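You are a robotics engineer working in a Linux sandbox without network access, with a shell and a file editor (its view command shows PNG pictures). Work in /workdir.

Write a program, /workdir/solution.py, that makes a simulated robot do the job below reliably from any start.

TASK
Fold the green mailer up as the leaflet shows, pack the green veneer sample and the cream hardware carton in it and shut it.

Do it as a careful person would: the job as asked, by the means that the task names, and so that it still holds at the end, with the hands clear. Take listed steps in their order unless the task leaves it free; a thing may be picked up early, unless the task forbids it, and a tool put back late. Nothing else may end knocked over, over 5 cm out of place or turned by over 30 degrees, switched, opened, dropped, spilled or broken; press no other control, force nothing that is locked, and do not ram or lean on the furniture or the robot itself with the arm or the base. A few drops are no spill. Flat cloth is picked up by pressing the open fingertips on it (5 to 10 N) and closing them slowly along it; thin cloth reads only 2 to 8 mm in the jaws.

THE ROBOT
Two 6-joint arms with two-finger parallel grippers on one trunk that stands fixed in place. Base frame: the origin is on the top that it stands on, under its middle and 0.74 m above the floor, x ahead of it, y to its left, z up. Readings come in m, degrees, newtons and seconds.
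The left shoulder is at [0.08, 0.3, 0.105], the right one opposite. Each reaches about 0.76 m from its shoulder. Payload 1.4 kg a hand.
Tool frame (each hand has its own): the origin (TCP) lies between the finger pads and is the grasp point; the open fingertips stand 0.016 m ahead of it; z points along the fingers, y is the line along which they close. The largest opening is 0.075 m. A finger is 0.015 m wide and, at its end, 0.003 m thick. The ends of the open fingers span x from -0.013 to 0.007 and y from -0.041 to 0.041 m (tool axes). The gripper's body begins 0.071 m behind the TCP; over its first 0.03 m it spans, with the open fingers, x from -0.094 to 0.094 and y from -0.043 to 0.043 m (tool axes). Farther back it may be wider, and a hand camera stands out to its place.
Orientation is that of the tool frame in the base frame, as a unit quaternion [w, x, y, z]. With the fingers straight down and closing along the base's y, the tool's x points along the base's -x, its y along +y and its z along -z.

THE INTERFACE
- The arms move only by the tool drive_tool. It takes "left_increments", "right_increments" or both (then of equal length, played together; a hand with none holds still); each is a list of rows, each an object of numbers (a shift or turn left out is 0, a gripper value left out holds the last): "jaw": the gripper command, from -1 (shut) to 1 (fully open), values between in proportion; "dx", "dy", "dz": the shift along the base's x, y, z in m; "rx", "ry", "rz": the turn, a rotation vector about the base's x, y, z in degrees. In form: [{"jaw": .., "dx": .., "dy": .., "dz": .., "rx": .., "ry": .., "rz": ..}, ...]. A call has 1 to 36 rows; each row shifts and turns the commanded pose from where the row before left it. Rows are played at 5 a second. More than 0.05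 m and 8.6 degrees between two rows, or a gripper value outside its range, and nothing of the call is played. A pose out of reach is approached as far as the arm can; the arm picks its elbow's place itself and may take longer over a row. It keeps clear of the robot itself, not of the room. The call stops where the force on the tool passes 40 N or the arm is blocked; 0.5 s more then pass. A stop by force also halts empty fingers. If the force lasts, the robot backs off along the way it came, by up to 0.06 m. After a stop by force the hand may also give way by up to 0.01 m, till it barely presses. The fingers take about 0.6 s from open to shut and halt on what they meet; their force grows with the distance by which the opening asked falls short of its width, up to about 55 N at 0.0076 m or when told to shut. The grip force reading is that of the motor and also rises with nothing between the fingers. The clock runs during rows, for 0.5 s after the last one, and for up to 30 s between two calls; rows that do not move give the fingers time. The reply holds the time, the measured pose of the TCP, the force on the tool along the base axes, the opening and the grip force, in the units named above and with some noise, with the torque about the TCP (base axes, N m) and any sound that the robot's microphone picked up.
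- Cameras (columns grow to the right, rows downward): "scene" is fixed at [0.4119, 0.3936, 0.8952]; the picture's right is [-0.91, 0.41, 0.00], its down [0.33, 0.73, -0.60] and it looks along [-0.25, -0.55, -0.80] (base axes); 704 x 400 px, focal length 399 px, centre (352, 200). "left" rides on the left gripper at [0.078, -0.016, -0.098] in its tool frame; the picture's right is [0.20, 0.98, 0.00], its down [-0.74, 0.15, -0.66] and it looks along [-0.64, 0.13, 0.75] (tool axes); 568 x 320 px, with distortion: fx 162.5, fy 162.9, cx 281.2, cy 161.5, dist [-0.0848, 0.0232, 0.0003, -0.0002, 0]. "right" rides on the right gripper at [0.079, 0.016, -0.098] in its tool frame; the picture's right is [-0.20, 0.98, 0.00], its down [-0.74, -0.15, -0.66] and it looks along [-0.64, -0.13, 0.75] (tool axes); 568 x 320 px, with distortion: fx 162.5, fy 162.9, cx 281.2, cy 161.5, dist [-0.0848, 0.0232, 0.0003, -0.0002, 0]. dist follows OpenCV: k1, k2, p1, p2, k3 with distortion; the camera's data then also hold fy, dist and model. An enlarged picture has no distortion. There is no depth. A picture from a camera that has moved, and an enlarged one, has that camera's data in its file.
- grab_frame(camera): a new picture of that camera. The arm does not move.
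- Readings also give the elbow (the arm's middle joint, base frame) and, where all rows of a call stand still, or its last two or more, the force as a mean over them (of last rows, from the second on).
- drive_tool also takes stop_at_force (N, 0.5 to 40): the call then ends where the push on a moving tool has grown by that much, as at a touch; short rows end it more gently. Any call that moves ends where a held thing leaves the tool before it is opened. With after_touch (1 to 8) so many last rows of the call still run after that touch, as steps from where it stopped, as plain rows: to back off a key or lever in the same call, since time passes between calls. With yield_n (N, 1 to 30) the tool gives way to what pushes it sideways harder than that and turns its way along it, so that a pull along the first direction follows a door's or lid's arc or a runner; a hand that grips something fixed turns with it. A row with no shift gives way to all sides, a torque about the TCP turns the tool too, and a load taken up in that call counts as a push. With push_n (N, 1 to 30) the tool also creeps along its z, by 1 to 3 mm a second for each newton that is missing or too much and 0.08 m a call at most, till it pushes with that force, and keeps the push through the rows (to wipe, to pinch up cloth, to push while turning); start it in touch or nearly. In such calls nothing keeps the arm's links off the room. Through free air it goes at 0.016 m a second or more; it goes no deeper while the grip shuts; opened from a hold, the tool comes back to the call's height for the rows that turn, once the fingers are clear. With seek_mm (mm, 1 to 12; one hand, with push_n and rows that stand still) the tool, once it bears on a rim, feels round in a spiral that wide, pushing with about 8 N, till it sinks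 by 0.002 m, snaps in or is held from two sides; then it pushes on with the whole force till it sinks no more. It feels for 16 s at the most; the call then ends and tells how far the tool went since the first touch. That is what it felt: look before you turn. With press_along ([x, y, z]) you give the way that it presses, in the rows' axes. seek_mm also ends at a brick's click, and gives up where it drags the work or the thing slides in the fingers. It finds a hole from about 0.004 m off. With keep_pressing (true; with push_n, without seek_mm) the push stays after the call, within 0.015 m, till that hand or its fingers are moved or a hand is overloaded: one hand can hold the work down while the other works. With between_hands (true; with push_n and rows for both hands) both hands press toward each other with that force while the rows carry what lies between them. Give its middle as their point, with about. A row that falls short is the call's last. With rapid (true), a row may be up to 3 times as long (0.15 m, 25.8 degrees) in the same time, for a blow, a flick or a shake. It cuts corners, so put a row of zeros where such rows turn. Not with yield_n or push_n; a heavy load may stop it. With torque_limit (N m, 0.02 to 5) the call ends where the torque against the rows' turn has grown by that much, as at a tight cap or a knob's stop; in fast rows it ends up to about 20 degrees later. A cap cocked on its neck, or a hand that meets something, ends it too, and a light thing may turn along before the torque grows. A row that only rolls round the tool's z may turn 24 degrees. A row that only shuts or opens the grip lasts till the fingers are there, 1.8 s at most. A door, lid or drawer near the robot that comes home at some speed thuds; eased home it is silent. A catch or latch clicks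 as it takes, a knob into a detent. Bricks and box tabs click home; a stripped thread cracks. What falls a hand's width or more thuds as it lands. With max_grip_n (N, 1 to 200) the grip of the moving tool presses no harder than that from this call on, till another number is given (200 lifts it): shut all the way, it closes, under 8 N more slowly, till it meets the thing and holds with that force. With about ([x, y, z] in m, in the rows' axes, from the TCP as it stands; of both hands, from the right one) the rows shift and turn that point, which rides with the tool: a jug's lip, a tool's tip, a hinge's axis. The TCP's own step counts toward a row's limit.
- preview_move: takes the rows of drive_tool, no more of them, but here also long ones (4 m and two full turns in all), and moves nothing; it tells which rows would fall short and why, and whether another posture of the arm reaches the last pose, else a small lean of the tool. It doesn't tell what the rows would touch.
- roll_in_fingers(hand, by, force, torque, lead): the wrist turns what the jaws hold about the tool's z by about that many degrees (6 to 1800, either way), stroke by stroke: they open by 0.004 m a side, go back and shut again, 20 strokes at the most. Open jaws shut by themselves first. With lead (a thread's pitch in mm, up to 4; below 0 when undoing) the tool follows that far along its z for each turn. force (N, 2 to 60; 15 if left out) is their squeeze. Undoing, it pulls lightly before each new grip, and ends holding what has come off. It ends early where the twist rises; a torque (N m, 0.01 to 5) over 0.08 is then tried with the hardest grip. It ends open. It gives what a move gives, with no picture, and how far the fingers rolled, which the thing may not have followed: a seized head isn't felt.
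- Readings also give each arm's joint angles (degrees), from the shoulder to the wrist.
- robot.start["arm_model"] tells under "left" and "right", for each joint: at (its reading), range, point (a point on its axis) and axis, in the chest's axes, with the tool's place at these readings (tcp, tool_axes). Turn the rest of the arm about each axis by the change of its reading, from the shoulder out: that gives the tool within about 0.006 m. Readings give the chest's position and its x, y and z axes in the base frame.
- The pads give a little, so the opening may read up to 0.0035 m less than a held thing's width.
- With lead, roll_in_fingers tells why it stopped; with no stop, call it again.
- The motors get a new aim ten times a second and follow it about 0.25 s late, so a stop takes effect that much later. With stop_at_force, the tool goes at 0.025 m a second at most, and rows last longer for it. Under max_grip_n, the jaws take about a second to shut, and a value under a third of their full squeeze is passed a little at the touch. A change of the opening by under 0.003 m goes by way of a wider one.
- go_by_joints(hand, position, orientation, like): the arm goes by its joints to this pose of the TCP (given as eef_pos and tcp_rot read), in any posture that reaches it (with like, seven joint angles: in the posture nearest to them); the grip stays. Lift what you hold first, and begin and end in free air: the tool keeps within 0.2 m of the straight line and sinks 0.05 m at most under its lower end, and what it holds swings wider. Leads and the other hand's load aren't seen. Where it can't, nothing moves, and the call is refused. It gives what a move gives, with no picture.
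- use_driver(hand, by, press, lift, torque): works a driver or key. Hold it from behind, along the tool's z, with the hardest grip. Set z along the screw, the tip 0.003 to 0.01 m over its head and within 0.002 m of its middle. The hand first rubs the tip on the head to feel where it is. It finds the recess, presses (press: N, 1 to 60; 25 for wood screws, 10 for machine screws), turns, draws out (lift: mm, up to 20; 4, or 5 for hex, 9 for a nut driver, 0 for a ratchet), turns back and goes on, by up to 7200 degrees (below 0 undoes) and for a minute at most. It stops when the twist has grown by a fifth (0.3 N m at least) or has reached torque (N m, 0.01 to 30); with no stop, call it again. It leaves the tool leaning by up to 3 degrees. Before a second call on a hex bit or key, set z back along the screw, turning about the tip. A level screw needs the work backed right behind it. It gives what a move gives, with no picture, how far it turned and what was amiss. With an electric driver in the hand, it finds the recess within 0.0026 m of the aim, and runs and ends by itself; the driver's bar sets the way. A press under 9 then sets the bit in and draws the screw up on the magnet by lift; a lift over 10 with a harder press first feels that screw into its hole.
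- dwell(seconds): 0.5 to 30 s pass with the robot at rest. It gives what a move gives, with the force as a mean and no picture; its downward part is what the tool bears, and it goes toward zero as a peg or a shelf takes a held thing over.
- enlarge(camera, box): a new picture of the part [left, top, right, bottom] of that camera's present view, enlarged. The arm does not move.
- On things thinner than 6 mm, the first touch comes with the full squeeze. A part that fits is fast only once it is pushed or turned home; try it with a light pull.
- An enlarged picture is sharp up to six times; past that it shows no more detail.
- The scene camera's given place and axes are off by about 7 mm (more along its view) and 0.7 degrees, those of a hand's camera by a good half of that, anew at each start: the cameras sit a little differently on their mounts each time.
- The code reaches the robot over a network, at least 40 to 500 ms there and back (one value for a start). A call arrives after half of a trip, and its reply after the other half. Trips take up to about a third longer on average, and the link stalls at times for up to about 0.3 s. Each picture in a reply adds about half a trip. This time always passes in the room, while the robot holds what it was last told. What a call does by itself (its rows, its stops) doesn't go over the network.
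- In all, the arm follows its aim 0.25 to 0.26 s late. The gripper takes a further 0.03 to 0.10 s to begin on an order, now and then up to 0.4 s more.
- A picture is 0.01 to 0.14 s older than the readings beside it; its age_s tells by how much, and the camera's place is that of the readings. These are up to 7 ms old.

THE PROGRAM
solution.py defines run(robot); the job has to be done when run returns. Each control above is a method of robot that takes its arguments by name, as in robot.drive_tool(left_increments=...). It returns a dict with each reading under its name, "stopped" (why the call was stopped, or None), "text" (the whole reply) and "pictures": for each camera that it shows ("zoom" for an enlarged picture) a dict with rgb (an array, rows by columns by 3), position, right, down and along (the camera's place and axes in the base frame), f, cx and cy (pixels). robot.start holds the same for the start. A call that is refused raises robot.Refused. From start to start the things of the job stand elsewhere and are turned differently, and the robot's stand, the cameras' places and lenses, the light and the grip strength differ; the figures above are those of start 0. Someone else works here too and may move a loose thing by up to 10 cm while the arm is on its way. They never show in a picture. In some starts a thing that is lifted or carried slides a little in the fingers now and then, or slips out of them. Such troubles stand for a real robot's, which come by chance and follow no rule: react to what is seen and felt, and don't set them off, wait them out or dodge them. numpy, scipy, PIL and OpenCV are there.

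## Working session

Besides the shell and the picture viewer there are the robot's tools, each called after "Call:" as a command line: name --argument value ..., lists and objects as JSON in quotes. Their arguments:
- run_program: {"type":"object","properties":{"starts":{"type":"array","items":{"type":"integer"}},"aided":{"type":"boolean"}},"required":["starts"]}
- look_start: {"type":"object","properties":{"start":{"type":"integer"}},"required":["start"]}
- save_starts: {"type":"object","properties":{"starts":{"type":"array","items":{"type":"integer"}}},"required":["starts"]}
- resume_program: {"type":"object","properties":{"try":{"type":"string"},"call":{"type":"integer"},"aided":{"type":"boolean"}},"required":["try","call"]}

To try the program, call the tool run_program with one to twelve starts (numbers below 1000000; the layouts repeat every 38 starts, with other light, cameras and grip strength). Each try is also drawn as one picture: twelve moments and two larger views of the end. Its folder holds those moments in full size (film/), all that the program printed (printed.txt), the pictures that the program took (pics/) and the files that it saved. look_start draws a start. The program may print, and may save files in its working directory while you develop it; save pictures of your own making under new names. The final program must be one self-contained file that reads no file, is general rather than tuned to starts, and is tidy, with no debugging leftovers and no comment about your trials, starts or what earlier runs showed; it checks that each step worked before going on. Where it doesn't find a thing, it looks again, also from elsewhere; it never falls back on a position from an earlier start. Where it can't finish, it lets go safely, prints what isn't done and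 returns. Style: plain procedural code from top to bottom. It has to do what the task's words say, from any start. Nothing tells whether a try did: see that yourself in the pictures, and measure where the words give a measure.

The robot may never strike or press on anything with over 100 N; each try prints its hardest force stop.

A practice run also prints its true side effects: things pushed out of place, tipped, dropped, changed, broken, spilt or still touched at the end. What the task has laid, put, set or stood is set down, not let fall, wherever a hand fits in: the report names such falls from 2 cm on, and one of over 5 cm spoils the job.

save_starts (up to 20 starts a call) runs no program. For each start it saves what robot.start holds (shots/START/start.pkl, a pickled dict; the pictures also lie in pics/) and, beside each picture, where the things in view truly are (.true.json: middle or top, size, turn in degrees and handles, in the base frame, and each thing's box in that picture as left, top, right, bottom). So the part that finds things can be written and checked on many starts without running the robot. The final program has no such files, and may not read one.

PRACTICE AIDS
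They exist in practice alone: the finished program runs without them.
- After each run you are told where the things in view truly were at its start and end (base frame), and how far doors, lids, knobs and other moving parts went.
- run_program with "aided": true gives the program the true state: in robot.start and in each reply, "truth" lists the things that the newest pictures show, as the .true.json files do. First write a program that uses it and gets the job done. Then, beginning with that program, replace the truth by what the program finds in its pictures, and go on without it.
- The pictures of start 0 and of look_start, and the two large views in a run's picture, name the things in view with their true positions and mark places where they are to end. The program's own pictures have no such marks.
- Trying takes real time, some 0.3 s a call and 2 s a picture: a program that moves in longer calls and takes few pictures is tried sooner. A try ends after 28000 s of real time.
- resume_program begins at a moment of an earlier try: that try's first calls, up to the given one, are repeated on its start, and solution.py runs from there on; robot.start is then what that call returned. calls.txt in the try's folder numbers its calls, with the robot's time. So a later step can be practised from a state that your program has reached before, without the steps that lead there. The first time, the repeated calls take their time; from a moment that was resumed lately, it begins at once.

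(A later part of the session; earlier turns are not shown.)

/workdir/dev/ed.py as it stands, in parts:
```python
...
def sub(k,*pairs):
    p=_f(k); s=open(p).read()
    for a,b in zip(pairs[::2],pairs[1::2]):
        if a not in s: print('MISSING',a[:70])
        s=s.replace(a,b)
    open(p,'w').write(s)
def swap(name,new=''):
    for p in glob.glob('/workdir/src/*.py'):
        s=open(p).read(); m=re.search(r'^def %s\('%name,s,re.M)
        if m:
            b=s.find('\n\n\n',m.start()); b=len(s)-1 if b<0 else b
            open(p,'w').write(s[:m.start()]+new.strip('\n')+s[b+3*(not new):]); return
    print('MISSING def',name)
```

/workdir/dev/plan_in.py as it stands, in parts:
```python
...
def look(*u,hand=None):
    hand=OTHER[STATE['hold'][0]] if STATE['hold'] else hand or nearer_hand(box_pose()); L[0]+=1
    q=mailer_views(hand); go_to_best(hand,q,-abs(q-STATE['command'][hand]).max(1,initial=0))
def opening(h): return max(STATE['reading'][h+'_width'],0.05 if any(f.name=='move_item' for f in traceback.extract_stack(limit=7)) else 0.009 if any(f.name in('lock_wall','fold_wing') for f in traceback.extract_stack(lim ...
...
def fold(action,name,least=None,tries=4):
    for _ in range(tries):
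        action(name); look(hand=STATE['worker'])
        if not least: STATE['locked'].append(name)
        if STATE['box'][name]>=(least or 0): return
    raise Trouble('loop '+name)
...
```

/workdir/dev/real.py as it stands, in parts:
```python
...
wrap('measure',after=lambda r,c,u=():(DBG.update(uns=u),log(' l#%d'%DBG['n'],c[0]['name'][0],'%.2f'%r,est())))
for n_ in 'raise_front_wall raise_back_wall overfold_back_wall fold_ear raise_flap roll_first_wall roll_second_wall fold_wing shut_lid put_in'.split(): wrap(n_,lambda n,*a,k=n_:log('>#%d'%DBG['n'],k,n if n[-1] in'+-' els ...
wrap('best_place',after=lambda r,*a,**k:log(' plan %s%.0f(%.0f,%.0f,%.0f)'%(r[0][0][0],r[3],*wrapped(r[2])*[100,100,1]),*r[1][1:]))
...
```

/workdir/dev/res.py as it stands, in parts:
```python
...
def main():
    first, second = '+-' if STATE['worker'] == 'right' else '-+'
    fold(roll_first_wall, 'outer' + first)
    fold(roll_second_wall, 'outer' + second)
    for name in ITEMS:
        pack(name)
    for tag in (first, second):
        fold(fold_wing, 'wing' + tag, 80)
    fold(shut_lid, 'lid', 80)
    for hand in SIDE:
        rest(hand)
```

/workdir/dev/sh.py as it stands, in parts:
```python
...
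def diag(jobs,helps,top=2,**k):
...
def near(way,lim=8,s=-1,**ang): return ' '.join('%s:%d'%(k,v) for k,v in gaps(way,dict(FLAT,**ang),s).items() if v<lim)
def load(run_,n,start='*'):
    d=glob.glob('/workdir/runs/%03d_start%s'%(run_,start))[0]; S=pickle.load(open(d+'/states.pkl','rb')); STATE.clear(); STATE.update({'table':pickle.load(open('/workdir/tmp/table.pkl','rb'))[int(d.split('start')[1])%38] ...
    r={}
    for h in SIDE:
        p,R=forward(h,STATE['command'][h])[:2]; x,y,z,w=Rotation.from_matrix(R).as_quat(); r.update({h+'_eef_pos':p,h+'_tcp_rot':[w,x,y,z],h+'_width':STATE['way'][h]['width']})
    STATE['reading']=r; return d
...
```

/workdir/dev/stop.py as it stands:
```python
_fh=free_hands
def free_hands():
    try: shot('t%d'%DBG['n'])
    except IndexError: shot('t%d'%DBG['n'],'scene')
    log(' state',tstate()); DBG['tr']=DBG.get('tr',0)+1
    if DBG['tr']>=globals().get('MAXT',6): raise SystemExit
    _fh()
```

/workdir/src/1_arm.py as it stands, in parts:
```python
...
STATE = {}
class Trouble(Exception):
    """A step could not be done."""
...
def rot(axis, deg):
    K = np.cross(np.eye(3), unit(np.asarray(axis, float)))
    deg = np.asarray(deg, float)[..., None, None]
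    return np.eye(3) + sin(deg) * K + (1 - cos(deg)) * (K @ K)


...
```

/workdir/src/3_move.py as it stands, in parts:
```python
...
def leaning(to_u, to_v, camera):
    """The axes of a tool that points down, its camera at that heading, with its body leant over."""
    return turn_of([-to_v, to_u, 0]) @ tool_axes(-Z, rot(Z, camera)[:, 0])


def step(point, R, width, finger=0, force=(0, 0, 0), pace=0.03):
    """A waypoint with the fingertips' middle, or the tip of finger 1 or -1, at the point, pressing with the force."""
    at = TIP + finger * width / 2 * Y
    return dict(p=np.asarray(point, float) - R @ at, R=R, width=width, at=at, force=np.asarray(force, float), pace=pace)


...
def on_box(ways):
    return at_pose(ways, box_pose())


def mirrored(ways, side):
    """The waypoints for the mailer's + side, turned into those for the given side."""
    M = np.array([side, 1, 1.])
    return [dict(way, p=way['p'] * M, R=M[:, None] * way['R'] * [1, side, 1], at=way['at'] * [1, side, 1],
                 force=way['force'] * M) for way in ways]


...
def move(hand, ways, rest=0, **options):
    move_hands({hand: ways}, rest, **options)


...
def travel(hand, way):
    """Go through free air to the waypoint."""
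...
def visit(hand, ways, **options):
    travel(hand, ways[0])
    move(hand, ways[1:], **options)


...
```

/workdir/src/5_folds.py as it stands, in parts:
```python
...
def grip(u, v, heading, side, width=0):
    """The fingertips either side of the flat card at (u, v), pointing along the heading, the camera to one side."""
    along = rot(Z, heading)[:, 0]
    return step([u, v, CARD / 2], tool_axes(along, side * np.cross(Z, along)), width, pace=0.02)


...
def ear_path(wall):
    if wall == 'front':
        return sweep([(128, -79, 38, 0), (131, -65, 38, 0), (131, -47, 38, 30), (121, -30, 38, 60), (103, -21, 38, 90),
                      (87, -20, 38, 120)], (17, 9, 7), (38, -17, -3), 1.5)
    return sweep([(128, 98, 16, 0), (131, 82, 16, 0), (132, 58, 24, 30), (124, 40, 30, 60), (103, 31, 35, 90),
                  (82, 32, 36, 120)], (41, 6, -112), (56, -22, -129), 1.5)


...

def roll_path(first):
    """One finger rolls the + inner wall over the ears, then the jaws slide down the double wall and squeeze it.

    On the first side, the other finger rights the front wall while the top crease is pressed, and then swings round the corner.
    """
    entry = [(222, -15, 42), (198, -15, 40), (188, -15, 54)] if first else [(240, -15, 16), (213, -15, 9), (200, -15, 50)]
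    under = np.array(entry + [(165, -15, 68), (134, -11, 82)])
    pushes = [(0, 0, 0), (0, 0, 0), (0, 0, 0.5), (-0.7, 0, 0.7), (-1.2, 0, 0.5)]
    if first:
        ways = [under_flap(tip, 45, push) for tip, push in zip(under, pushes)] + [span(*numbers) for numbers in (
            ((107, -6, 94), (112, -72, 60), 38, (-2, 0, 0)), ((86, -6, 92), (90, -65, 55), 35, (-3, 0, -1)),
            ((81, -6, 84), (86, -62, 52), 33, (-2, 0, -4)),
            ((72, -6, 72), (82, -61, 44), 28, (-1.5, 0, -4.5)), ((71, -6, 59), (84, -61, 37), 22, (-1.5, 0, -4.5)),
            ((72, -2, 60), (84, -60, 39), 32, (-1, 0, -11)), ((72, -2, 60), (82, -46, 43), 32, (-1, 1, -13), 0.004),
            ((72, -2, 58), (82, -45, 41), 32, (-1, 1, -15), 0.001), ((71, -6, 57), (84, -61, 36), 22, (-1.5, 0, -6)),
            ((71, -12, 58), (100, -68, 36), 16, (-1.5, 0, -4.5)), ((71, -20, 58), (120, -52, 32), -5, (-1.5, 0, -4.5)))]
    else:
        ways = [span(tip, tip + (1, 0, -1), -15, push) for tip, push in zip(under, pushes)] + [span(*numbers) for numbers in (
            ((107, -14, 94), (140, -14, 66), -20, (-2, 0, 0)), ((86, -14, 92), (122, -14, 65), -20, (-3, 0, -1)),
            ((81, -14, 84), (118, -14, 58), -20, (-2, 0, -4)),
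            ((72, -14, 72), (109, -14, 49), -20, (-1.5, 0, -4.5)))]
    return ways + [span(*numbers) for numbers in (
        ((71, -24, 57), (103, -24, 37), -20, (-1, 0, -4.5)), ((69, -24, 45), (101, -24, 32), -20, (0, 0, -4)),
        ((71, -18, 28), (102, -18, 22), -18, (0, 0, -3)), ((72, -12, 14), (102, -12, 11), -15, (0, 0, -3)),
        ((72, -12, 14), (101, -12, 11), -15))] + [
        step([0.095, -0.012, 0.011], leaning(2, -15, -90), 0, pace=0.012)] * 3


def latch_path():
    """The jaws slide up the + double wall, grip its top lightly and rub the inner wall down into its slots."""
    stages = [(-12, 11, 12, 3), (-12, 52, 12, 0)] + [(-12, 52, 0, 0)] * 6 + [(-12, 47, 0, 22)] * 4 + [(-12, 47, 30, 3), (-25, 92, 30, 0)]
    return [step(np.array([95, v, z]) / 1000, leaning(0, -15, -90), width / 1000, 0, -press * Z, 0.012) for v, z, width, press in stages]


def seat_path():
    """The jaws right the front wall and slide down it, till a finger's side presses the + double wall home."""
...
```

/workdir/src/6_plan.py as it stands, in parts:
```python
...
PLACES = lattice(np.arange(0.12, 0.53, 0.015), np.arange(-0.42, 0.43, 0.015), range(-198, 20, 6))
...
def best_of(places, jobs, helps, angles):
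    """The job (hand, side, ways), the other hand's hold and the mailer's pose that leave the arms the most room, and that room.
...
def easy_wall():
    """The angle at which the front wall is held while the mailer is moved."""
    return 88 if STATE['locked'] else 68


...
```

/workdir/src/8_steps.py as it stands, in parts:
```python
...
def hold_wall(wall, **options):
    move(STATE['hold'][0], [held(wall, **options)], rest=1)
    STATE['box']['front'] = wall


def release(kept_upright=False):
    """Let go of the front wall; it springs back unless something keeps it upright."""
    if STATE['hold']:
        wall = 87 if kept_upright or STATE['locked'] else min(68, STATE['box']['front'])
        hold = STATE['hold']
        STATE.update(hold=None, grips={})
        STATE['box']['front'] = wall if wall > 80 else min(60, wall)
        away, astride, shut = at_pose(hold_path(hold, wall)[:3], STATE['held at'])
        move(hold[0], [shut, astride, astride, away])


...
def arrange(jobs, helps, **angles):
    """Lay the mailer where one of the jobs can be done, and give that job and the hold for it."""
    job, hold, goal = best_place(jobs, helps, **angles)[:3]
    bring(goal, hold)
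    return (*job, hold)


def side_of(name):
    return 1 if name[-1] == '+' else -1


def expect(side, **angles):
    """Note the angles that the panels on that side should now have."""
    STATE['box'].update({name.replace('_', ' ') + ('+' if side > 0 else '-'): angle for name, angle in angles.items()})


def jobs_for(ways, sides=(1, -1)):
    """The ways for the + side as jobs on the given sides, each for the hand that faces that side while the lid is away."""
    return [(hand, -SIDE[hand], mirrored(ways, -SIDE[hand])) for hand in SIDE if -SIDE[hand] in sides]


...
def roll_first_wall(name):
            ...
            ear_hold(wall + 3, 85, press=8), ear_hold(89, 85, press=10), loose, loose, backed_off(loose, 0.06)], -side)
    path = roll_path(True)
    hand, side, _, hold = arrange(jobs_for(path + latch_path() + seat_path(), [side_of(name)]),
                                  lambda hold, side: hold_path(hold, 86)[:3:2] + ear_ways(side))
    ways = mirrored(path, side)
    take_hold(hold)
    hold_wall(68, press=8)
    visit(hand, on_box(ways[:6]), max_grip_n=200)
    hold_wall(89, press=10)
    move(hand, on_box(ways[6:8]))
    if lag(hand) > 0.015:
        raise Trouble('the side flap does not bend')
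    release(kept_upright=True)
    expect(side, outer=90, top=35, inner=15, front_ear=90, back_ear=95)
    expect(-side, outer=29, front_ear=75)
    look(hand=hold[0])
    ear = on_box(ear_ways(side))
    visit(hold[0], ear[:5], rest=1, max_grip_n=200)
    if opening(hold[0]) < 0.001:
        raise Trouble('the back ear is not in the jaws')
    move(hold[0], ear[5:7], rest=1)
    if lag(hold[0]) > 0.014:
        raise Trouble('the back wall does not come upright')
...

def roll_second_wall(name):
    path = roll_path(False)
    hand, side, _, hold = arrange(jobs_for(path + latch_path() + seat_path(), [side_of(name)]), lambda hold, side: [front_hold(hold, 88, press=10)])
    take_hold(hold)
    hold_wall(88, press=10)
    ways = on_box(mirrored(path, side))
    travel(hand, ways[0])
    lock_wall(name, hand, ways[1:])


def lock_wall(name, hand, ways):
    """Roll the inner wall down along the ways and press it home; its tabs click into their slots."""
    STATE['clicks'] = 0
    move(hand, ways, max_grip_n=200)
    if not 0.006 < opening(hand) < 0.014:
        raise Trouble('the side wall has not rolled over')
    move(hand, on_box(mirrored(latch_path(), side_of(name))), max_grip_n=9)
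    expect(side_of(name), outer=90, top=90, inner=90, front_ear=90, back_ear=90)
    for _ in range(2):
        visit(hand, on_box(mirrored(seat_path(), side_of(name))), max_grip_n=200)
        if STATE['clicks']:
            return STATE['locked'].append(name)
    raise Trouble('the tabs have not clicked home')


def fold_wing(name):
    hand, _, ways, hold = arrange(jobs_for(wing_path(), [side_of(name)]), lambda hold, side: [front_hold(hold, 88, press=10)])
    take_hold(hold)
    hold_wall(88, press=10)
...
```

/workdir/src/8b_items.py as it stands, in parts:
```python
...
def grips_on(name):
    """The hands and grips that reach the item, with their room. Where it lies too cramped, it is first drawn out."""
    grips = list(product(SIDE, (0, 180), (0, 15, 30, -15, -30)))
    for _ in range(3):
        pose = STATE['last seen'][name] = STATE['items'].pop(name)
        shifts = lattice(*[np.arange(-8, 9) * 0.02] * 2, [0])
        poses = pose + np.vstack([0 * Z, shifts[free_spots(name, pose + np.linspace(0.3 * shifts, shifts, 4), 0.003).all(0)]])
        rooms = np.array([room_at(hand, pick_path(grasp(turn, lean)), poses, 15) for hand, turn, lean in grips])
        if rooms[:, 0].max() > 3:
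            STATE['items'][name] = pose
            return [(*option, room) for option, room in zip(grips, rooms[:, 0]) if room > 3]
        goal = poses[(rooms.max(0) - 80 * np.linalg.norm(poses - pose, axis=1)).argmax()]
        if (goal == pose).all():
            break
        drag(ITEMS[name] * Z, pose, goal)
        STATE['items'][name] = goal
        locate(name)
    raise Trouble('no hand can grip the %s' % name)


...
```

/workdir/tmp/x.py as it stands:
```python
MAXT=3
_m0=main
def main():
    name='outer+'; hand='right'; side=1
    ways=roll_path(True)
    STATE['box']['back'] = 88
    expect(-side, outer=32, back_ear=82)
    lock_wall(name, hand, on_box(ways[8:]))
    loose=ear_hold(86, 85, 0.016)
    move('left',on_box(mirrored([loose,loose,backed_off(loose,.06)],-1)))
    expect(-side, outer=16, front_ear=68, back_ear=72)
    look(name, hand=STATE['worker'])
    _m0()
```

Call:
resume_program --try "065_start2" --call 276 --aided true

```text
start 2: the program ran to its end; ended at 796 s after 61 calls; force stops 0; side effects: sample box front is still touched; picture: runs/070_start2/film.png
truly, at the start (base frame, m): green mailer middle [0.264, 0.195, 0.002], turned 115.0 degrees; green veneer sample middle [0.274, -0.167, 0.008], turned -130.0 degrees; green mailer inside top [0.261, 0.193, 0.003], turned 115.0 degrees; cream hardware carton middle [0.192, 0.609, 0.009], turned -129.0 degrees; green mailer front wall middle [0.343, 0.231, 0.002], turned to 0.0 degrees (shut 90.0, open 0.0); green mailer right front ear middle [0.291, 0.34, 0.002], turned to -0.0 degrees (shut 90.0, open 0.0); green mailer left front ear middle [0.393, 0.122, 0.002], turned to -0.0 degrees (shut 90.0, open 0.0); green mailer right outer wall middle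 [0.21, 0.312, 0.002], turned to -0.0 degrees (shut 90.0, open 0.0); green mailer right wall top middle [0.196, 0.342, 0.002], turned to 0.0 degrees (shut 90.0, open 0.0); green mailer right inner wall middle [0.181, 0.372, 0.002], turned to 0.0 degrees (shut 90.0, open 0.0); green mailer left outer wall middle [0.319, 0.078, 0.002], turned to -0.0 degrees (shut 90.0, open 0.0); green mailer back wall middle [0.185, 0.158, 0.002], turned to -0.0 degrees (shut 90.0, open 0.0); green mailer left wall top middle [0.333, 0.047, 0.002], turned to 0.0 degrees (shut 90.0, open 0.0); green mailer right back ear middle [0.136, 0.267, 0.002], turned to 0.0 degrees (shut 90.0, open 0.0); green mailer left inner wall middle [0.347, 0.017, 0.002], turned to 0.0 degrees (shut 90.0, open 0.0); green mailer left back ear middle [0.237, 0.05, 0.002], turned to 0.0 degrees (shut 90.0, open 0.0)
truly, at the end (base frame, m): green mailer middle [0.318, -0.134, 0.002], turned -79.0 degrees; green veneer sample middle [-0.026, 0.449, 0.008], turned -44.0 degrees; green mailer inside top [0.322, -0.133, 0.003], turned -79.0 degrees; cream hardware carton middle [0.192, 0.609, 0.009], turned -129.0 degrees; green mailer left front ear middle [0.255, -0.03, 0.031], turned to 39.8 degrees (shut 90.0, open 0.0); green mailer left outer wall middle [0.293, -0.008, 0.004], turned to 4.8 degrees (shut 90.0, open 0.0); green mailer front wall middle [0.262, -0.146, 0.032], turned to 88.3 degrees (shut 90.0, open 0.0); green mailer left back ear middle [0.335, -0.021, 0.033], turned to 58.3 degrees (shut 90.0, open 0.0); green mailer left inner wall middle [0.29, 0.01, 0.041], turned to 32.5 degrees (shut 90.0, open 0.0); green mailer left wall top middle [0.287, 0.022, 0.01], turned to 78.1 degrees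 (shut 90.0, open 0.0); green mailer right inner wall middle [0.336, -0.224, 0.032], turned to 86.2 degrees (shut 90.0, open 0.0); green mailer right outer wall middle [0.338, -0.231, 0.032], turned to 89.5 degrees (shut 90.0, open 0.0); green mailer right wall top middle [0.337, -0.228, 0.062], turned to 93.1 degrees (shut 90.0, open 0.0); green mailer right back ear middle [0.371, -0.221, 0.033], turned to 89.4 degrees (shut 90.0, open 0.0); green mailer back wall middle [0.377, -0.123, 0.032], turned to 84.7 degrees (shut 90.0, open 0.0); green mailer left lid wing middle [0.363, -0.014, 0.118], turned to -0.8 degrees (shut 90.0, open 0.0)
truly, parts that move: green mailer front wall turns from 90 (shut) to 0 (open) degrees: 0 at the start, 0 to 90.6 on the way, 88.3 at the end; green mailer right front ear turns from 90 (shut) to 0 (open) degrees: -0 at the start, -0 to 90 on the way, 89.5 at the end; green mailer left front ear turns from 90 (shut) to 0 (open) degrees: -0 at the start, -0 to 94.7 on the way, 39.8 at the end; green mailer right outer wall turns from 90 (shut) to 0 (open) degrees: -0 at the start, -0 to 90.4 on the way, 89.5 at the end; green mailer right wall top turns from 90 (shut) to 0 (open) degrees: 0 at the start, 0 to 93.5 on the way, 93.1 at the end; green mailer right inner wall turns from 90 (shut) to 0 (open) degrees: 0 at the start, 0 to 109.1 on the way, 86.2 at the end; green mailer left outer wall turns from 90 (shut) to 0 (open) degrees: -0 at the start, -0 to 31.1 on the way, 4.8 at the end; green mailer back wall turns from 90 (shut) to 0 (open) degrees: -0 at the start, -0 to 89.6 on the way, 84.7 at the end
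Roll second wall (outer-): the side wall has not rolled over.
Roll second wall (outer-): the side wall has not rolled over.
Roll second wall (outer-): the side wall has not rolled over.
```

```bash
cd /workdir && ./lt 70 2 0-600
```

```text
.282 lo692 r[3 -9 -1]F[-1 -1 1]w8 B=89 t+=71 i+=109 w+=19 fe-=69; ! 283 heard: click, click; .283 lo695 r[0 1 -3]F[0 0 -1]w30 t+=79 i+=100 w+=22 o-=26 be-=82; ! 285 stopped in row 11 (right hand): the held thing left the tool; .288 lo698 r[0 -1 -3]F[-1 0 0]w30 F=89 t+=94 i+=86 o-=8 fe-=64; .289 ma085 l[-3 -1 -2]F[0 1 -1]w16 be-=62; l#292 r 0.82 M33,3,-69 e0,1,0; >#292 roll_second_wall outer-; plan l12(32,-13,-78) 1 125; .295 ta483 r[1 0 2]F[0 0 1]w2 fe-=60; .296 br500 r[2 5 2]F[-1 1 0]w2; l#299 l 0.78 M32,-14,-78 e-2,1,-1; .300 ro683 r[3 3 1]F[-1 2 9]w2; .303 lo692 l[1 -2 10]F[3 0 5]w3 F=86 o-=0 t-=109 i-=63 fe-=93 be-=93; TROUBLE#303 the side wall has not rolled over roll_second_wall>lock_wall; state; .307 le518 l[0 -1 -5]F[0 0 -1]w22 t-=116 i-=55; .308 re473 r[-2 -3 -3]F[0 -1 -1]w40; l#311 r 0.66 M32,-13,-78 e1,2,0 ~o--5 ~t-0 ~i-0 ~fe-68 ~be-72; l#314 r 0.74 M32,-13,-78 e1,3,0 ~o--16 ~t-0 ~i-0 ~be-110; >#314 roll_second_wall outer-; plan l12(32,-13,-78) 1 125; .317 ta483 r[0 0 0]F[0 0 0]w2 o-=12 i-=34 fe-=67 be-=62; .318 ro683 r[1 -1 -1]F[2 -1 8]w2; .321 lo692 l[1 1 0]F[0 -1 -1]w0 B=85 o-=7 t-=82 fe-=57 be-=58; TROUBLE#321 the side wall has not rolled over roll_second_wall>lock_wall; state; .325 le518 l[0 -1 -6]F[-1 0 0]w20 t-=79 fe-=47; .326 re473 r[0 1 0]F[0 0 -1]w40; l#329 r 0.71 M32,-13,-78 e0,2,-1 ~t+4 ~o-0 ~t-0 ~i-0 ~fe-104 ~be-92; >#329 roll_second_wall outer-; plan l12(32,-13,-78) 1 125; .332 ta483 r[0 0 1]F[-1 0 0]w2; .333 ro683 r[2 0 0]F[1 0 10]w2; .336 lo692 l[1 0 1]F[0 -1 0]w0 fe-=40; TROUBLE#336 the side wall has not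 rolled over roll_second_wall>lock_wall; state; END#337 t796 real295 F88 B85 L-0 T-1 o+90 t+93 i+86 fe+90 be+89 w+23 o-5 t-78 i-32 fe-40 be-58 w--1; cpu18 dwell 1:1 grab_ 8:8 drive 38:240 go_by 6:12 enlar 8:7
```

```bash
cd /workdir && ./ed <<'E'
sub('6',"    return 88 if STATE['locked'] else 68","    return (68, 83, 88)[len(STATE['locked'])]")
sub('8',"wall = 87 if kept_upright or STATE['locked'] else min(68, STATE['box']['front'])","wall = 86 if kept_upright else easy_wall() if STATE['locked'] else min(68, STATE['box']['front'])",
"    expect(-side, outer=16, front_ear=68, back_ear=72)\n","    STATE['box'].update(front=83, back=83)\n    expect(-side, outer=26, front_ear=69, back_ear=72)\n",
"    hold_wall(89, press=10)\n    move(hand, on_box(ways[6:8]))","    hold_wall(87, press=10)\n    move(hand, on_box(ways[6:8]))",
"""    hold_wall(88, press=10)
    ways = on_box(mirrored(path, side))
    travel(hand, ways[0])
    lock_wall(name, hand, ways[1:])
""","""    hold_wall(81, press=10)
    ways = on_box(mirrored(path, side))
    visit(hand, ways[:5], max_grip_n=200)
    hold_wall(88, press=10)
    lock_wall(name, hand, ways[5:])
""","""    for _ in range(2):
        visit(hand, on_box(mirrored(seat_path(), side_of(name))), max_grip_n=200)
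        if STATE['clicks']:
            return STATE['locked'].append(name)
    raise Trouble('the tabs have not clicked home')
""","""    for needed in (STATE['locked'], False):
        if needed or not STATE['clicks']:
            visit(hand, on_box(mirrored(seat_path(), side_of(name))), max_grip_n=200)
    if not STATE['clicks']:
        raise Trouble('the tabs have not clicked home')
    STATE['locked'].append(name)
""")
sub('tmp/x.py',"    expect(-side, outer=16, front_ear=68, back_ear=72)\n","    STATE['box'].update(front=83, back=83)\n    expect(-side, outer=26, front_ear=69, back_ear=72)\n","MAXT=3","MAXT=2")
E
./mk dev/real.py dev/res.py dev/stop.py tmp/x.py
```

```text
(no output)
```

Call:
resume_program --try "065_start2" --call 276 --aided true

```text
start 2: the program ran to its end; ended at 743 s after 48 calls; force stops 0; side effects: sample box front is still touched; sample box left front ear is still touched; picture: runs/071_start2/film.png
truly, at the start (base frame, m): green mailer middle [0.264, 0.195, 0.002], turned 115.0 degrees; green veneer sample middle [0.274, -0.167, 0.008], turned -130.0 degrees; green mailer inside top [0.261, 0.193, 0.003], turned 115.0 degrees; cream hardware carton middle [0.192, 0.609, 0.009], turned -129.0 degrees; green mailer front wall middle [0.343, 0.231, 0.002], turned to 0.0 degrees (shut 90.0, open 0.0); green mailer right front ear middle [0.291, 0.34, 0.002], turned to -0.0 degrees (shut 90.0, open 0.0); green mailer left front ear middle [0.393, 0.122, 0.002], turned to -0.0 degrees (shut 90.0, open 0.0); green mailer right outer wall middle [0.21, 0.312, 0.002], turned to -0.0 degrees (shut 90.0, open 0.0); green mailer right wall top middle [0.196, 0.342, 0.002], turned to 0.0 degrees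 (shut 90.0, open 0.0); green mailer right inner wall middle [0.181, 0.372, 0.002], turned to 0.0 degrees (shut 90.0, open 0.0); green mailer left outer wall middle [0.319, 0.078, 0.002], turned to -0.0 degrees (shut 90.0, open 0.0); green mailer back wall middle [0.185, 0.158, 0.002], turned to -0.0 degrees (shut 90.0, open 0.0); green mailer left wall top middle [0.333, 0.047, 0.002], turned to 0.0 degrees (shut 90.0, open 0.0); green mailer right back ear middle [0.136, 0.267, 0.002], turned to 0.0 degrees (shut 90.0, open 0.0); green mailer left inner wall middle [0.347, 0.017, 0.002], turned to 0.0 degrees (shut 90.0, open 0.0); green mailer left back ear middle [0.237, 0.05, 0.002], turned to 0.0 degrees (shut 90.0, open 0.0)
truly, at the end (base frame, m): green mailer middle [0.312, -0.136, 0.002], turned -79.0 degrees; green veneer sample middle [-0.026, 0.449, 0.008], turned -44.0 degrees; green mailer inside top [0.316, -0.135, 0.003], turned -79.0 degrees; cream hardware carton middle [0.192, 0.609, 0.009], turned -129.0 degrees; green mailer left front ear middle [0.262, -0.049, 0.031], turned to 89.5 degrees (shut 90.0, open 0.0); green mailer left outer wall middle [0.288, -0.01, 0.009], turned to 14.0 degrees (shut 90.0, open 0.0); green mailer front wall middle [0.255, -0.147, 0.032], turned to 88.1 degrees (shut 90.0, open 0.0); green mailer right front ear middle [0.298, -0.235, 0.031], turned to 89.5 degrees (shut 90.0, open 0.0); green mailer left back ear middle [0.329, -0.023, 0.033], turned to 58.4 degrees (shut 90.0, open 0.0); green mailer left wall top middle [0.282, 0.021, 0.019], turned to 43.1 degrees (shut 90.0, open 0.0); green mailer right inner wall middle [0.329, -0.226, 0.032], turned to 86.4 degrees (shut 90.0, open 0.0); green mailer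 right outer wall middle [0.33, -0.233, 0.032], turned to 89.5 degrees (shut 90.0, open 0.0); green mailer right wall top middle [0.33, -0.229, 0.062], turned to 93.0 degrees (shut 90.0, open 0.0); green mailer left inner wall middle [0.278, 0.038, 0.047], turned to 0.7 degrees (shut 90.0, open 0.0); green mailer right back ear middle [0.364, -0.223, 0.033], turned to 89.4 degrees (shut 90.0, open 0.0); green mailer back wall middle [0.37, -0.125, 0.032], turned to 84.6 degrees (shut 90.0, open 0.0)
truly, parts that move: green mailer front wall turns from 90 (shut) to 0 (open) degrees: 0 at the start, 0 to 89.8 on the way, 88.1 at the end; green mailer right front ear turns from 90 (shut) to 0 (open) degrees: -0 at the start, -0 to 90 on the way, 89.5 at the end; green mailer left front ear turns from 90 (shut) to 0 (open) degrees: -0 at the start, -0 to 89.7 on the way, 89.5 at the end; green mailer right outer wall turns from 90 (shut) to 0 (open) degrees: -0 at the start, -0 to 90.4 on the way, 89.5 at the end; green mailer right wall top turns from 90 (shut) to 0 (open) degrees: 0 at the start, 0 to 93.5 on the way, 93 at the end; green mailer right inner wall turns from 90 (shut) to 0 (open) degrees: 0 at the start, 0 to 110 on the way, 86.4 at the end; green mailer left outer wall turns from 90 (shut) to 0 (open) degrees: -0 at the start, -0 to 31.1 on the way, 14 at the end; green mailer back wall turns from 90 (shut) to 0 (open) degrees: -0 at the start, -0 to 89.6 on the way, 84.6 at the end
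Roll second wall (outer-): the side wall has not rolled over.
Roll second wall (outer-): the side wall has not rolled over.
```

```bash
cd /workdir && ./lt 71 2 0-600
```

```text
.282 lo694 r[3 -8 -1]F[-1 0 2]w8 B=89 t+=70 i+=110 w+=19 o-=26 fe-=68; .283 lo697 r[0 1 -3]F[1 0 0]w30 t+=75 i+=104 w+=22 be-=82; ! 285 stopped in row 10 (right hand): the held thing left the tool; ! 288 heard: click, click; .288 lo701 r[0 -2 -3]F[-1 -1 -1]w30 F=87 t+=94 i+=86 o-=12 fe-=63; .289 ma088 l[-3 -1 -3]F[-1 0 0]w16 be-=70; l#292 r 0.62 M33,3,-69 e-2,1,0 ~o-26; l#295 r 0.73 M33,3,-69 e0,3,0 ~o-26; >#295 roll_second_wall outer-; plan l13(32,-13,-78) 1 125; .298 ta483 r[1 0 0]F[-1 0 0]w2 fe-=60; .299 br500 r[-1 3 0]F[0 1 0]w2; l#302 l 0.85 M31,-13,-79 e-4,0,0; .303 ro684 r[0 0 -2]F[-1 1 11]w2 tilt3; .305 ro686 l[-2 -2 -2]F[-3 -1 0]w0 tilt3 F=84 o-=16 t-=89 i-=10; .306 ro687 r[0 0 -2]F[0 -1 10]w2 F=88 o-=10 t-=44 i-=1 be-=58; .307 lo694 l[0 -2 0]F[3 -1 0]w2 fe-=90; TROUBLE#307 the side wall has not rolled over roll_second_wall>lock_wall; state; .311 le518 l[-3 2 -2]F[2 0 1]w22 fe-=62; .312 re473 r[0 -1 -1]F[0 0 -1]w40; l#315 r 0.72 M31,-14,-79 e0,3,0 ~o-28 ~t-0 ~be-72; >#315 roll_second_wall outer-; plan l13(31,-13,-79) 1 125; .318 ta483 r[-1 1 1]F[0 0 0]w2 F=85; .319 ro684 r[1 0 0]F[0 -2 12]w2 tilt3; .321 ro686 l[3 1 5]F[0 0 0]w0 tilt3 B=85 o-=14; .322 ro687 r[1 1 0]F[-1 0 12]w2 F=88 o-=9 fe-=60; .323 lo694 l[1 -2 -1]F[3 -1 0]w2 o-=14 fe-=89; TROUBLE#323 the side wall has not rolled over roll_second_wall>lock_wall; state; END#324 t742 real220 F88 B85 L1 T-1 o+90 t+93 i+86 fe+90 be+89 w+23 o-14 t-43 i-1 fe-90 be-58 w-0; cpu13 dwell 1:1 grab_ 7:7 drive 30:179 go_by 4:7 enlar 6:5
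```

```bash
cd /workdir && ./ed <<'E'
sub('6',"(68, 83, 88)[len(STATE['locked'])]","87 if STATE['locked'] else 68")
sub('8',"wall = 86 if kept_upright else easy_wall() if STATE['locked'] else min(68, STATE['box']['front'])","wall = 86 if kept_upright or STATE['locked'] else min(68, STATE['box']['front'])",
"    STATE['box'].update(front=83, back=83)\n    expect(-side, outer=26, front_ear=69, back_ear=72)\n","    STATE['box'].update(front=87, back=86)\n    expect(-side, outer=13, front_ear=63, back_ear=67)\n",
"""    hold_wall(81, press=10)
    ways = on_box(mirrored(path, side))
    visit(hand, ways[:5], max_grip_n=200)
    hold_wall(88, press=10)
    lock_wall(name, hand, ways[5:])
""","""    hold_wall(87, press=10)
    ways = on_box(mirrored(path, side))
    travel(hand, ways[0])
    lock_wall(name, hand, ways[1:])
""","""    for needed in (STATE['locked'], False):
        if needed or not STATE['clicks']:
            visit(hand, on_box(mirrored(seat_path(), side_of(name))), max_grip_n=200)
    if not STATE['clicks']:
        raise Trouble('the tabs have not clicked home')
    STATE['locked'].append(name)
""","""    for _ in range(3):
        visit(hand, on_box(mirrored(seat_path(), side_of(name))), max_grip_n=200)
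        if STATE['clicks']:
            return STATE['locked'].append(name)
    raise Trouble('the tabs have not clicked home')
""","max_grip_n=9)","max_grip_n=13)",
"def roll_second_wall(name):",'''def free_flap(name):
    """The ears of the upright walls pin the second side flap down: one hand draws them in while the other raises it."""
    hand, side, ways, hold = arrange(jobs_for(free_path(), [side_of(name)]), lambda hold, side: mirrored(ears_path(), side))
    release()
    look(hand=hold[0])
    ways, ears = on_box(ways), on_box(mirrored(ears_path(), side))
    travel(hand, ways[0])
    visit(hold[0], ears[:-2])
    move(hand, ways[1:])
    move(hold[0], ears[-2:])
    expect(side, outer=36, front_ear=80, back_ear=80)
    STATE['worker'] = hand


def roll_second_wall(name):''')
sub('5',"def roll_path(first):",'''def ears_path():
    """The open fingers' sloping backs press on both + ears and draw them in."""
    return [step([u / 1000, 0, z / 1000], leaning(-31, 0, 0), 0.05, 0, push, 0.012) for u, z, push in (
        (131, 95, 0 * Z), (131, 52, 0 * Z), (131, 49, -8 * Z), (101, 51, (-2.5, 0, -9)), (101, 51, (-2.5, 0, -9)), (112, 52, 0 * Z), (112, 95, 0 * Z))]


def free_path():
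    """The fingers go under the end of the low + side flap and stand it up."""
    return [step([u / 1000, -0.015, z / 1000], rot(Y, lean) @ leaning(0, -15, -90), 0, 0, -push * X, 0.02) for u, z, lean, push in (
        (245, 20, 45, 0), (212, 10, 45, 0), (200, 50, 50, 0), (165, 66, 55, 0.7), (134, 74, 60, 1.2), (113, 76, 62, 1.6), (113, 76, 62, 1.6),
        (165, 60, 55, 0), (225, 60, 50, 0))]


def roll_path(first):''',
"""    entry = [(222, -15, 42), (198, -15, 40), (188, -15, 54)] if first else [(240, -15, 16), (213, -15, 9), (200, -15, 50)]
    under = np.array(entry + [(165, -15, 68), (134, -11, 82)])
""","""    under = np.array([(224, -15, 40), (200, -15, 37), (188, -15, 54), (165, -15, 68), (134, -11, 82)])
""","leaning(0, -15, -90), width / 1000, 0, -press * Z, 0.012)","leaning(0, -15, -90), width / 1000, 0, press * (0.08 * X - Z), 0.012)","(-12, 47, 0, 22)","(-12, 47, 0, 24)")
sub('9',"    fold(roll_second_wall,","    fold(free_flap, 'outer' + second, 28)\n    fold(roll_second_wall,")
sub('dev/real.py',"roll_first_wall roll_second_wall","roll_first_wall free_flap roll_second_wall")
E
cat > tmp/t.py <<'E'
exec(open('dev/sh.py').read())
load(71,295,2)
h=lambda hold, side: mirrored(ears_path(), side)
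diag(jobs_for(free_path(),[-1]),h,3)
A={'front':87,'back':86,'outer+':14,'front ear+':60,'back ear+':60,'outer-':90,'top-':90,'inner-':90}
for w in ears_path()[:3]: print(near(w,12,**A))
A.update({'outer+':80,'front ear+':105,'back ear+':105}); print(near(ears_path()[3],12,**A)); print(near(free_path()[5],12,**A))
E
python3 tmp/t.py; cat dev/plan.py dev/plan_in.py | cut -c1-220
```

```text
l alone30 13 n252 (1, 100) [  0.315  -0.195 -78.   ] 18J3@0 40table@5 66post@1 / 13J4@0 16J6@4 40table@4 gap9 w5b5-w0b4 card-36 w10b26
l alone30 13 n187 (-1, 100) [  0.315  -0.27  -66.   ] 17post@0 24J6@0 40table@0 / 12J4@0 40table@0 72own@1 gap9 w5b5-w0b4 card-39 w9b26
l alone30 9 n26 (1, 125) [  0.33  -0.12 -72.  ] 9J3@0 34own@0 40table@5 / 10J6@0 40table@4 134own@0 gap9 w5b5-w0b4 card-38 w10b26

front:9 back:10 lid:10 front ear+:0 back ear+:-1
front:9 back:10 lid:10 front ear+:0 back ear+:-1
front:9 back:10 lid:10 outer+:-1 top+:1 inner+:6 front ear+:-1 back ear+:-1
outer+:8 top+:2 inner+:-1
"""planning-only dry run: python3 dev/plan.py starts..."""
import os; os.environ["OMP_NUM_THREADS"]=os.environ["OPENBLAS_NUM_THREADS"]="1"
import sys,glob,time,traceback,pickle
sys.path.insert(0,'/workdir/dev'); from mock import Mock
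def dry(n):
    g={}
    for f in sorted(glob.glob('/workdir/src/*.py')): exec(compile(open(f).read(),f,'exec'),g)
    exec(compile(open('/workdir/dev/plan_in.py').read(),'/workdir/dev/plan_in.py','exec'),g); m=Mock(n); g['N']=n; t=time.time()
    try: g['run'](m); e='OK'
    except Exception as x: e='FAIL '+repr(x)[:70]+' '+'>'.join('%s:%d'%(f.name,f.lineno) for f in traceback.extract_tb(x.__traceback__)[3:])
    print(n,e,'sim%.0f calls%d cpu%.0f looks%d'%(m.t,m.calls,time.time()-t,g['L'][0]),*g['OUT'],flush=True)
if __name__=='__main__':
    from multiprocessing import Pool
    Pool(2).map(dry,[int(a) for a in sys.argv[1:]],1)
import json,pickle,traceback,os
OUT=[]; L=[0]; V=int(os.environ.get('V',1))
def truth():
    return {t['name']:t for c in ('left','right','scene') for t in json.load(open(f'/workdir/shots/{N}/pics/000_{c}.true.json'))['things']}
def find_mailer():
    T=truth(); m=T['green mailer']; t=T.get('leaflet')
    STATE['camera']={k:view_of(k,p) for k,p in STATE['robot'].start['pictures'].items()}
    STATE.update(box=lying_at([*m['centre'][:2],m['yaw']],FLAT),places=[],leaflet=np.r_[t['centre'][:2]-0.0965*rot(Z,t['yaw'])[:2,1],t['yaw']] if t else pickle.load(open('/workdir/tmp/leaf.pkl','rb'))[N])
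    STATE['table']=pickle.load(open('/workdir/tmp/table.pkl','rb'))[N]
    for h in SIDE: choose_rest(h); rest(h)
    for h in SIDE: calibrate(h,1); rest(h)
def calibrate(hand,n):
    q=mailer_views(hand); go_to_best(hand,q,np.zeros(len(q)))
def look(*u,hand=None):
    hand=OTHER[STATE['hold'][0]] if STATE['hold'] else hand or nearer_hand(box_pose()); L[0]+=1
    q=mailer_views(hand); go_to_best(hand,q,-abs(q-STATE['command'][hand]).max(1,initial=0))
def opening(h): return max(STATE['reading'][h+'_width'],0.05 if any(f.name=='move_item' for f in traceback.extract_stack(limit=7)) else 0.009 if any(f.name in('lock_wall','fold_wing') for f in traceback.extract_stack(lim
_bp=best_place
def best_place(j,h,**k):
    r=_bp(j,h,**k); f=[f.name for f in traceback.extract_stack() if f.name not in('arrange','best_place')][-1].split('_')[-2:]
    f=f[0] if f[-1]=='wall' else f[-1]
    if V>1 or r[3]<8: OUT.append('%s:%s%.0f(%.0f,%.0f,%.0f)%d'%(f[:4],r[0][0][0],r[3],*wrapped(r[2])*[100,100,1],r[1][2]*(-1 if r[1][1]==r[0][1] else 1)))
    return r
def fold(action,name,least=None,tries=4):
    for _ in range(tries):
        action(name); look(hand=STATE['worker'])
        if not least: STATE['locked'].append(name)
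        if STATE['box'][name]>=(least or 0): return
    raise Trouble('loop '+name)
def lies_in_mailer(*a): return True
def attempt(f,*a): f(*a); return True
_dj=do_job
def do_job():
    try: _dj()
    except Trouble as e: pickle.dump({k:v for k,v in STATE.items() if k!='robot'},open('/workdir/tmp/fail%d.pkl'%N,'wb')); raise RuntimeError(str(e)).with_traceback(e.__traceback__)
_drag=drag
def drag(s,a,g): OUT.append('drag%d(%.0f,%.0f)'%(1000*s[2],*100*(g-a)[:2])); _drag(s,a,g)
def locate(name,hand=None):
    t=truth()[{'v':'green ','h':'cream '}[name[0]]+name]; p=STATE['items'].setdefault(name,np.r_[t['centre'][:2],t['yaw']]); hand=hand or nearer_hand(p); release(); q=viewpoints(hand,p*[1,1,0],.33,55); go_to_best(hand,q,
_mi=move_item
def move_item(n,h,s,w):
    if V>1: OUT.append('%s:%s(%.0f,%.0f)>(%.0f,%.0f)l%d'%(n[0],h[0],*100*STATE['items'][n][:2],*100*w[0]['p'][:2],-np.degrees(np.arcsin(s['R'][2,0]))))
    _mi(n,h,s,w)
```

```bash
cd /workdir && cat > tmp/t.py <<'E'
exec(open('dev/sh.py').read())
load(71,295,2)
def ep(lv,yaw,lu=-31): return [step([u / 1000, 0, z / 1000], rot(Z,yaw)@rot(X,-lv)@leaning(lu, 0, 0), 0.05, 0, push, 0.012) for u, z, push in ((131, 75, 0 * Z), (131, 49, -8 * Z), (101, 51, (-2.5, 0, -9)))]
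for a in ((0,0),(-8,0),(-15,0),(0,10),(-8,10),(0,0,-38)):
    r=best_of(PLACES[::2],jobs_for(free_path(),[-1]),lambda hold, side: mirrored(ep(*a), side),{})
    print(a,r and (r[1],r[2],round(r[3])))
E
python3 tmp/t.py
```

```text
(0, 0) None
(-8, 0) None
(-15, 0) None
(0, 10) None
(-8, 10) None
(0, 0, -38) None
```

```bash
cd /workdir && ./ed <<'E'
swap('free_flap',''); swap('ears_path',''); swap('free_path','')
sub('9',"    fold(free_flap, 'outer' + second, 28)\n","")
sub('dev/real.py',"free_flap ","")
sub('6',"87 if STATE['locked'] else 68","(68, 83, 88)[len(STATE['locked'])]")
sub('8',"wall = 86 if kept_upright or STATE['locked'] else min(68, STATE['box']['front'])","wall = 84 if kept_upright else easy_wall() if STATE['locked'] else min(68, STATE['box']['front'])",
"    STATE['box'].update(front=87, back=86)\n    expect(-side, outer=13, front_ear=63, back_ear=67)\n","    STATE['box'].update(front=83, back=83)\n    expect(-side, back_ear=74)\n",
"expect(-side, outer=29, front_ear=75)","expect(-side, outer=32, front_ear=74)",
"    hold_wall(87, press=10)\n    move(hand, on_box(ways[6:8]))","    hold_wall(84.5, press=10)\n    move(hand, on_box(ways[6:8]))",
"""    hold_wall(87, press=10)
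    ways = on_box(mirrored(path, side))
    travel(hand, ways[0])
    lock_wall(name, hand, ways[1:])
""","""    hold_wall(82, press=10)
    ways = on_box(mirrored(path, side))
    visit(hand, ways[:5], max_grip_n=200)
    hold_wall(88, press=10)
    lock_wall(name, hand, ways[5:])
    visit(hand, on_box(mirrored(seat_path(), side)), max_grip_n=200)
""")
swap('lock_wall','''def lock_wall(name, hand, ways):
    """Roll the inner wall down along the ways and rub it home, harder each time, till its tabs click into their slots."""
    side, STATE['clicks'] = side_of(name), 0
    move(hand, ways, max_grip_n=200)
    if not 0.006 < opening(hand) < 0.014:
        raise Trouble('the side wall has not rolled over')
    *rub, loose, away = on_box(mirrored(latch_path(), side))
    for force in (13, 17, 21, 17):
        if not STATE['clicks']:
            move(hand, rub, max_grip_n=force)
    move(hand, [loose, away])
    expect(side, outer=90, top=82, inner=98, front_ear=90, back_ear=90)
    if not STATE['clicks']:
        visit(hand, on_box(mirrored(seat_path(), side)), max_grip_n=200)
    if not STATE['clicks']:
        raise Trouble('the tabs have not clicked home')
    STATE['locked'].append(name)
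''')
sub('5',"""((72, -2, 60), (82, -46, 43), 32, (-1, 1, -13), 0.004),
            ((72, -2, 58), (82, -45, 41), 32, (-1, 1, -15), 0.001), ((71""","""((72, -2, 58), (83, -54, 39), 33, (0, 1, -16), 0.003),
            ((71""","(38, -17, -3), 1.5)","(38, -17, -3), 2.3)","(56, -22, -129), 1.5)","(56, -22, -129), 2.3)")
E
grep -c "" src/*; grep -n -A3 "^$" src/8_steps.py | grep -c xxx; cat dev/ed.py
./lt 65 2 175-217 | sed 's/F\[[^]]*\]//g' | grep -o "[fb]e[-+]=[0-9]*" | tr '\n' ' '
./rs 65 175 'fold_ear' 2; echo MAXT=2 > tmp/x.py; ./mk dev/real.py dev/res.py dev/stop.py tmp/x.py
```

```text
src/1_arm.py:186
src/2_box.py:129
src/3_move.py:205
src/4_see.py:230
src/4b_find.py:145
src/5_folds.py:231
src/6_plan.py:129
src/7_look.py:196
src/8_steps.py:286
src/8b_items.py:132
src/9_run.py:101
0
"""edit helper: from ed import *; sub(file_prefix, old, new); swap(name, new_def)"""
import glob,re
def _f(k): return glob.glob('/workdir/src/%s_*.py'%k)[0] if len(str(k))<3 else '/workdir/'+k
def sub(k,*pairs):
    p=_f(k); s=open(p).read()
    for a,b in zip(pairs[::2],pairs[1::2]):
        if a not in s: print('MISSING',a[:70])
        s=s.replace(a,b)
    open(p,'w').write(s)
def swap(name,new=''):
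    for p in glob.glob('/workdir/src/*.py'):
        s=open(p).read(); m=re.search(r'^def %s\('%name,s,re.M)
        if m:
            b=s.find('\n\n\n',m.start()); b=len(s)-1 if b<0 else b
            open(p,'w').write(s[:m.start()]+new.strip('\n')+s[b+3*(not new):]); return
    print('MISSING def',name)
fe+=60 be+=54 fe-=59 be-=57 
```

Call:
resume_program --try "065_start2" --call 175 --aided true

```text
start 2: the program ran to its end; ended at 762 s after 151 calls; force stops 0; side effects: sample box left back ear is still touched; picture: runs/072_start2/film.png
truly, at the start (base frame, m): green mailer middle [0.264, 0.195, 0.002], turned 115.0 degrees; green veneer sample middle [0.274, -0.167, 0.008], turned -130.0 degrees; green mailer inside top [0.261, 0.193, 0.003], turned 115.0 degrees; cream hardware carton middle [0.192, 0.609, 0.009], turned -129.0 degrees; green mailer front wall middle [0.343, 0.231, 0.002], turned to 0.0 degrees (shut 90.0, open 0.0); green mailer right front ear middle [0.291, 0.34, 0.002], turned to -0.0 degrees (shut 90.0, open 0.0); green mailer left front ear middle [0.393, 0.122, 0.002], turned to -0.0 degrees (shut 90.0, open 0.0); green mailer right outer wall middle [0.21, 0.312, 0.002], turned to -0.0 degrees (shut 90.0, open 0.0); green mailer right wall top middle [0.196, 0.342, 0.002], turned to 0.0 degrees (shut 90.0, open 0.0); green mailer right inner wall middle [0.181, 0.372, 0.002], turned to 0.0 degrees (shut 90.0, open 0.0); green mailer left outer wall middle [0.319, 0.078, 0.002], turned to -0.0 degrees (shut 90.0, open 0.0); green mailer back wall middle [0.185, 0.158, 0.002], turned to -0.0 degrees (shut 90.0, open 0.0); green mailer left wall top middle [0.333, 0.047, 0.002], turned to 0.0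 degrees (shut 90.0, open 0.0); green mailer right back ear middle [0.136, 0.267, 0.002], turned to 0.0 degrees (shut 90.0, open 0.0); green mailer left inner wall middle [0.347, 0.017, 0.002], turned to 0.0 degrees (shut 90.0, open 0.0); green mailer left back ear middle [0.237, 0.05, 0.002], turned to 0.0 degrees (shut 90.0, open 0.0)
truly, at the end (base frame, m): green mailer middle [0.32, 0.043, 0.002], turned -75.0 degrees; green veneer sample middle [-0.026, 0.449, 0.008], turned -44.0 degrees; green mailer inside top [0.324, 0.044, 0.004], turned -75.0 degrees; cream hardware carton middle [0.192, 0.609, 0.009], turned -129.0 degrees; green mailer left back ear middle [0.326, 0.147, 0.031], turned to 80.5 degrees (shut 90.0, open 0.0); green mailer left outer wall middle [0.288, 0.166, 0.011], turned to 17.7 degrees (shut 90.0, open 0.0); green mailer left front ear middle [0.252, 0.136, 0.035], turned to 61.4 degrees (shut 90.0, open 0.0); green mailer right front ear middle [0.307, -0.063, 0.037], turned to 80.6 degrees (shut 90.0, open 0.0); green mailer left wall top middle [0.28, 0.198, 0.021], turned to 0.6 degrees (shut 90.0, open 0.0); green mailer right inner wall middle [0.344, -0.05, 0.066], turned to 76.9 degrees (shut 90.0, open 0.0); green mailer left lid wing middle [0.348, 0.164, 0.118], turned to 0.1 degrees (shut 90.0, open 0.0); green mailer front wall middle [0.258, 0.027, 0.032], turned to 76.3 degrees (shut 90.0, open 0.0); green mailer left inner wall middle [0.272, 0.228, 0.031], turned to 0.8 degrees (shut 90.0, open 0.0); green mailer right wall top middle [0.352, -0.079, 0.06], turned to 35.1 degrees (shut 90.0, open 0.0); green mailer right outer wall middle [0.348, -0.066, 0.03], turned to 62.3 degrees (shut 90.0, open 0.0); green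 mailer back wall middle [0.375, 0.057, 0.033], turned to 90.0 degrees (shut 90.0, open 0.0)
truly, parts that move: green mailer front wall turns from 90 (shut) to 0 (open) degrees: 0 at the start, 0 to 90.5 on the way, 76.3 at the end; green mailer right front ear turns from 90 (shut) to 0 (open) degrees: -0 at the start, -0.1 to 91.7 on the way, 80.6 at the end; green mailer left front ear turns from 90 (shut) to 0 (open) degrees: -0 at the start, -0.1 to 77.3 on the way, 61.4 at the end; green mailer right outer wall turns from 90 (shut) to 0 (open) degrees: -0 at the start, -0 to 90.6 on the way, 62.3 at the end; green mailer right wall top turns from 90 (shut) to 0 (open) degrees: 0 at the start, -0.1 to 65 on the way, 35.1 at the end; green mailer right inner wall turns from 90 (shut) to 0 (open) degrees: 0 at the start, -0.1 to 121.8 on the way, 76.9 at the end; green mailer left outer wall turns from 90 (shut) to 0 (open) degrees: -0 at the start, -0 to 48.7 on the way, 17.7 at the end; green mailer back wall turns from 90 (shut) to 0 (open) degrees: -0 at the start, -0.1 to 118.4 on the way, 90 at the end
Roll first wall (outer+): the back ear is not in the jaws.
Roll first wall (outer+): the tabs have not clicked home.
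```

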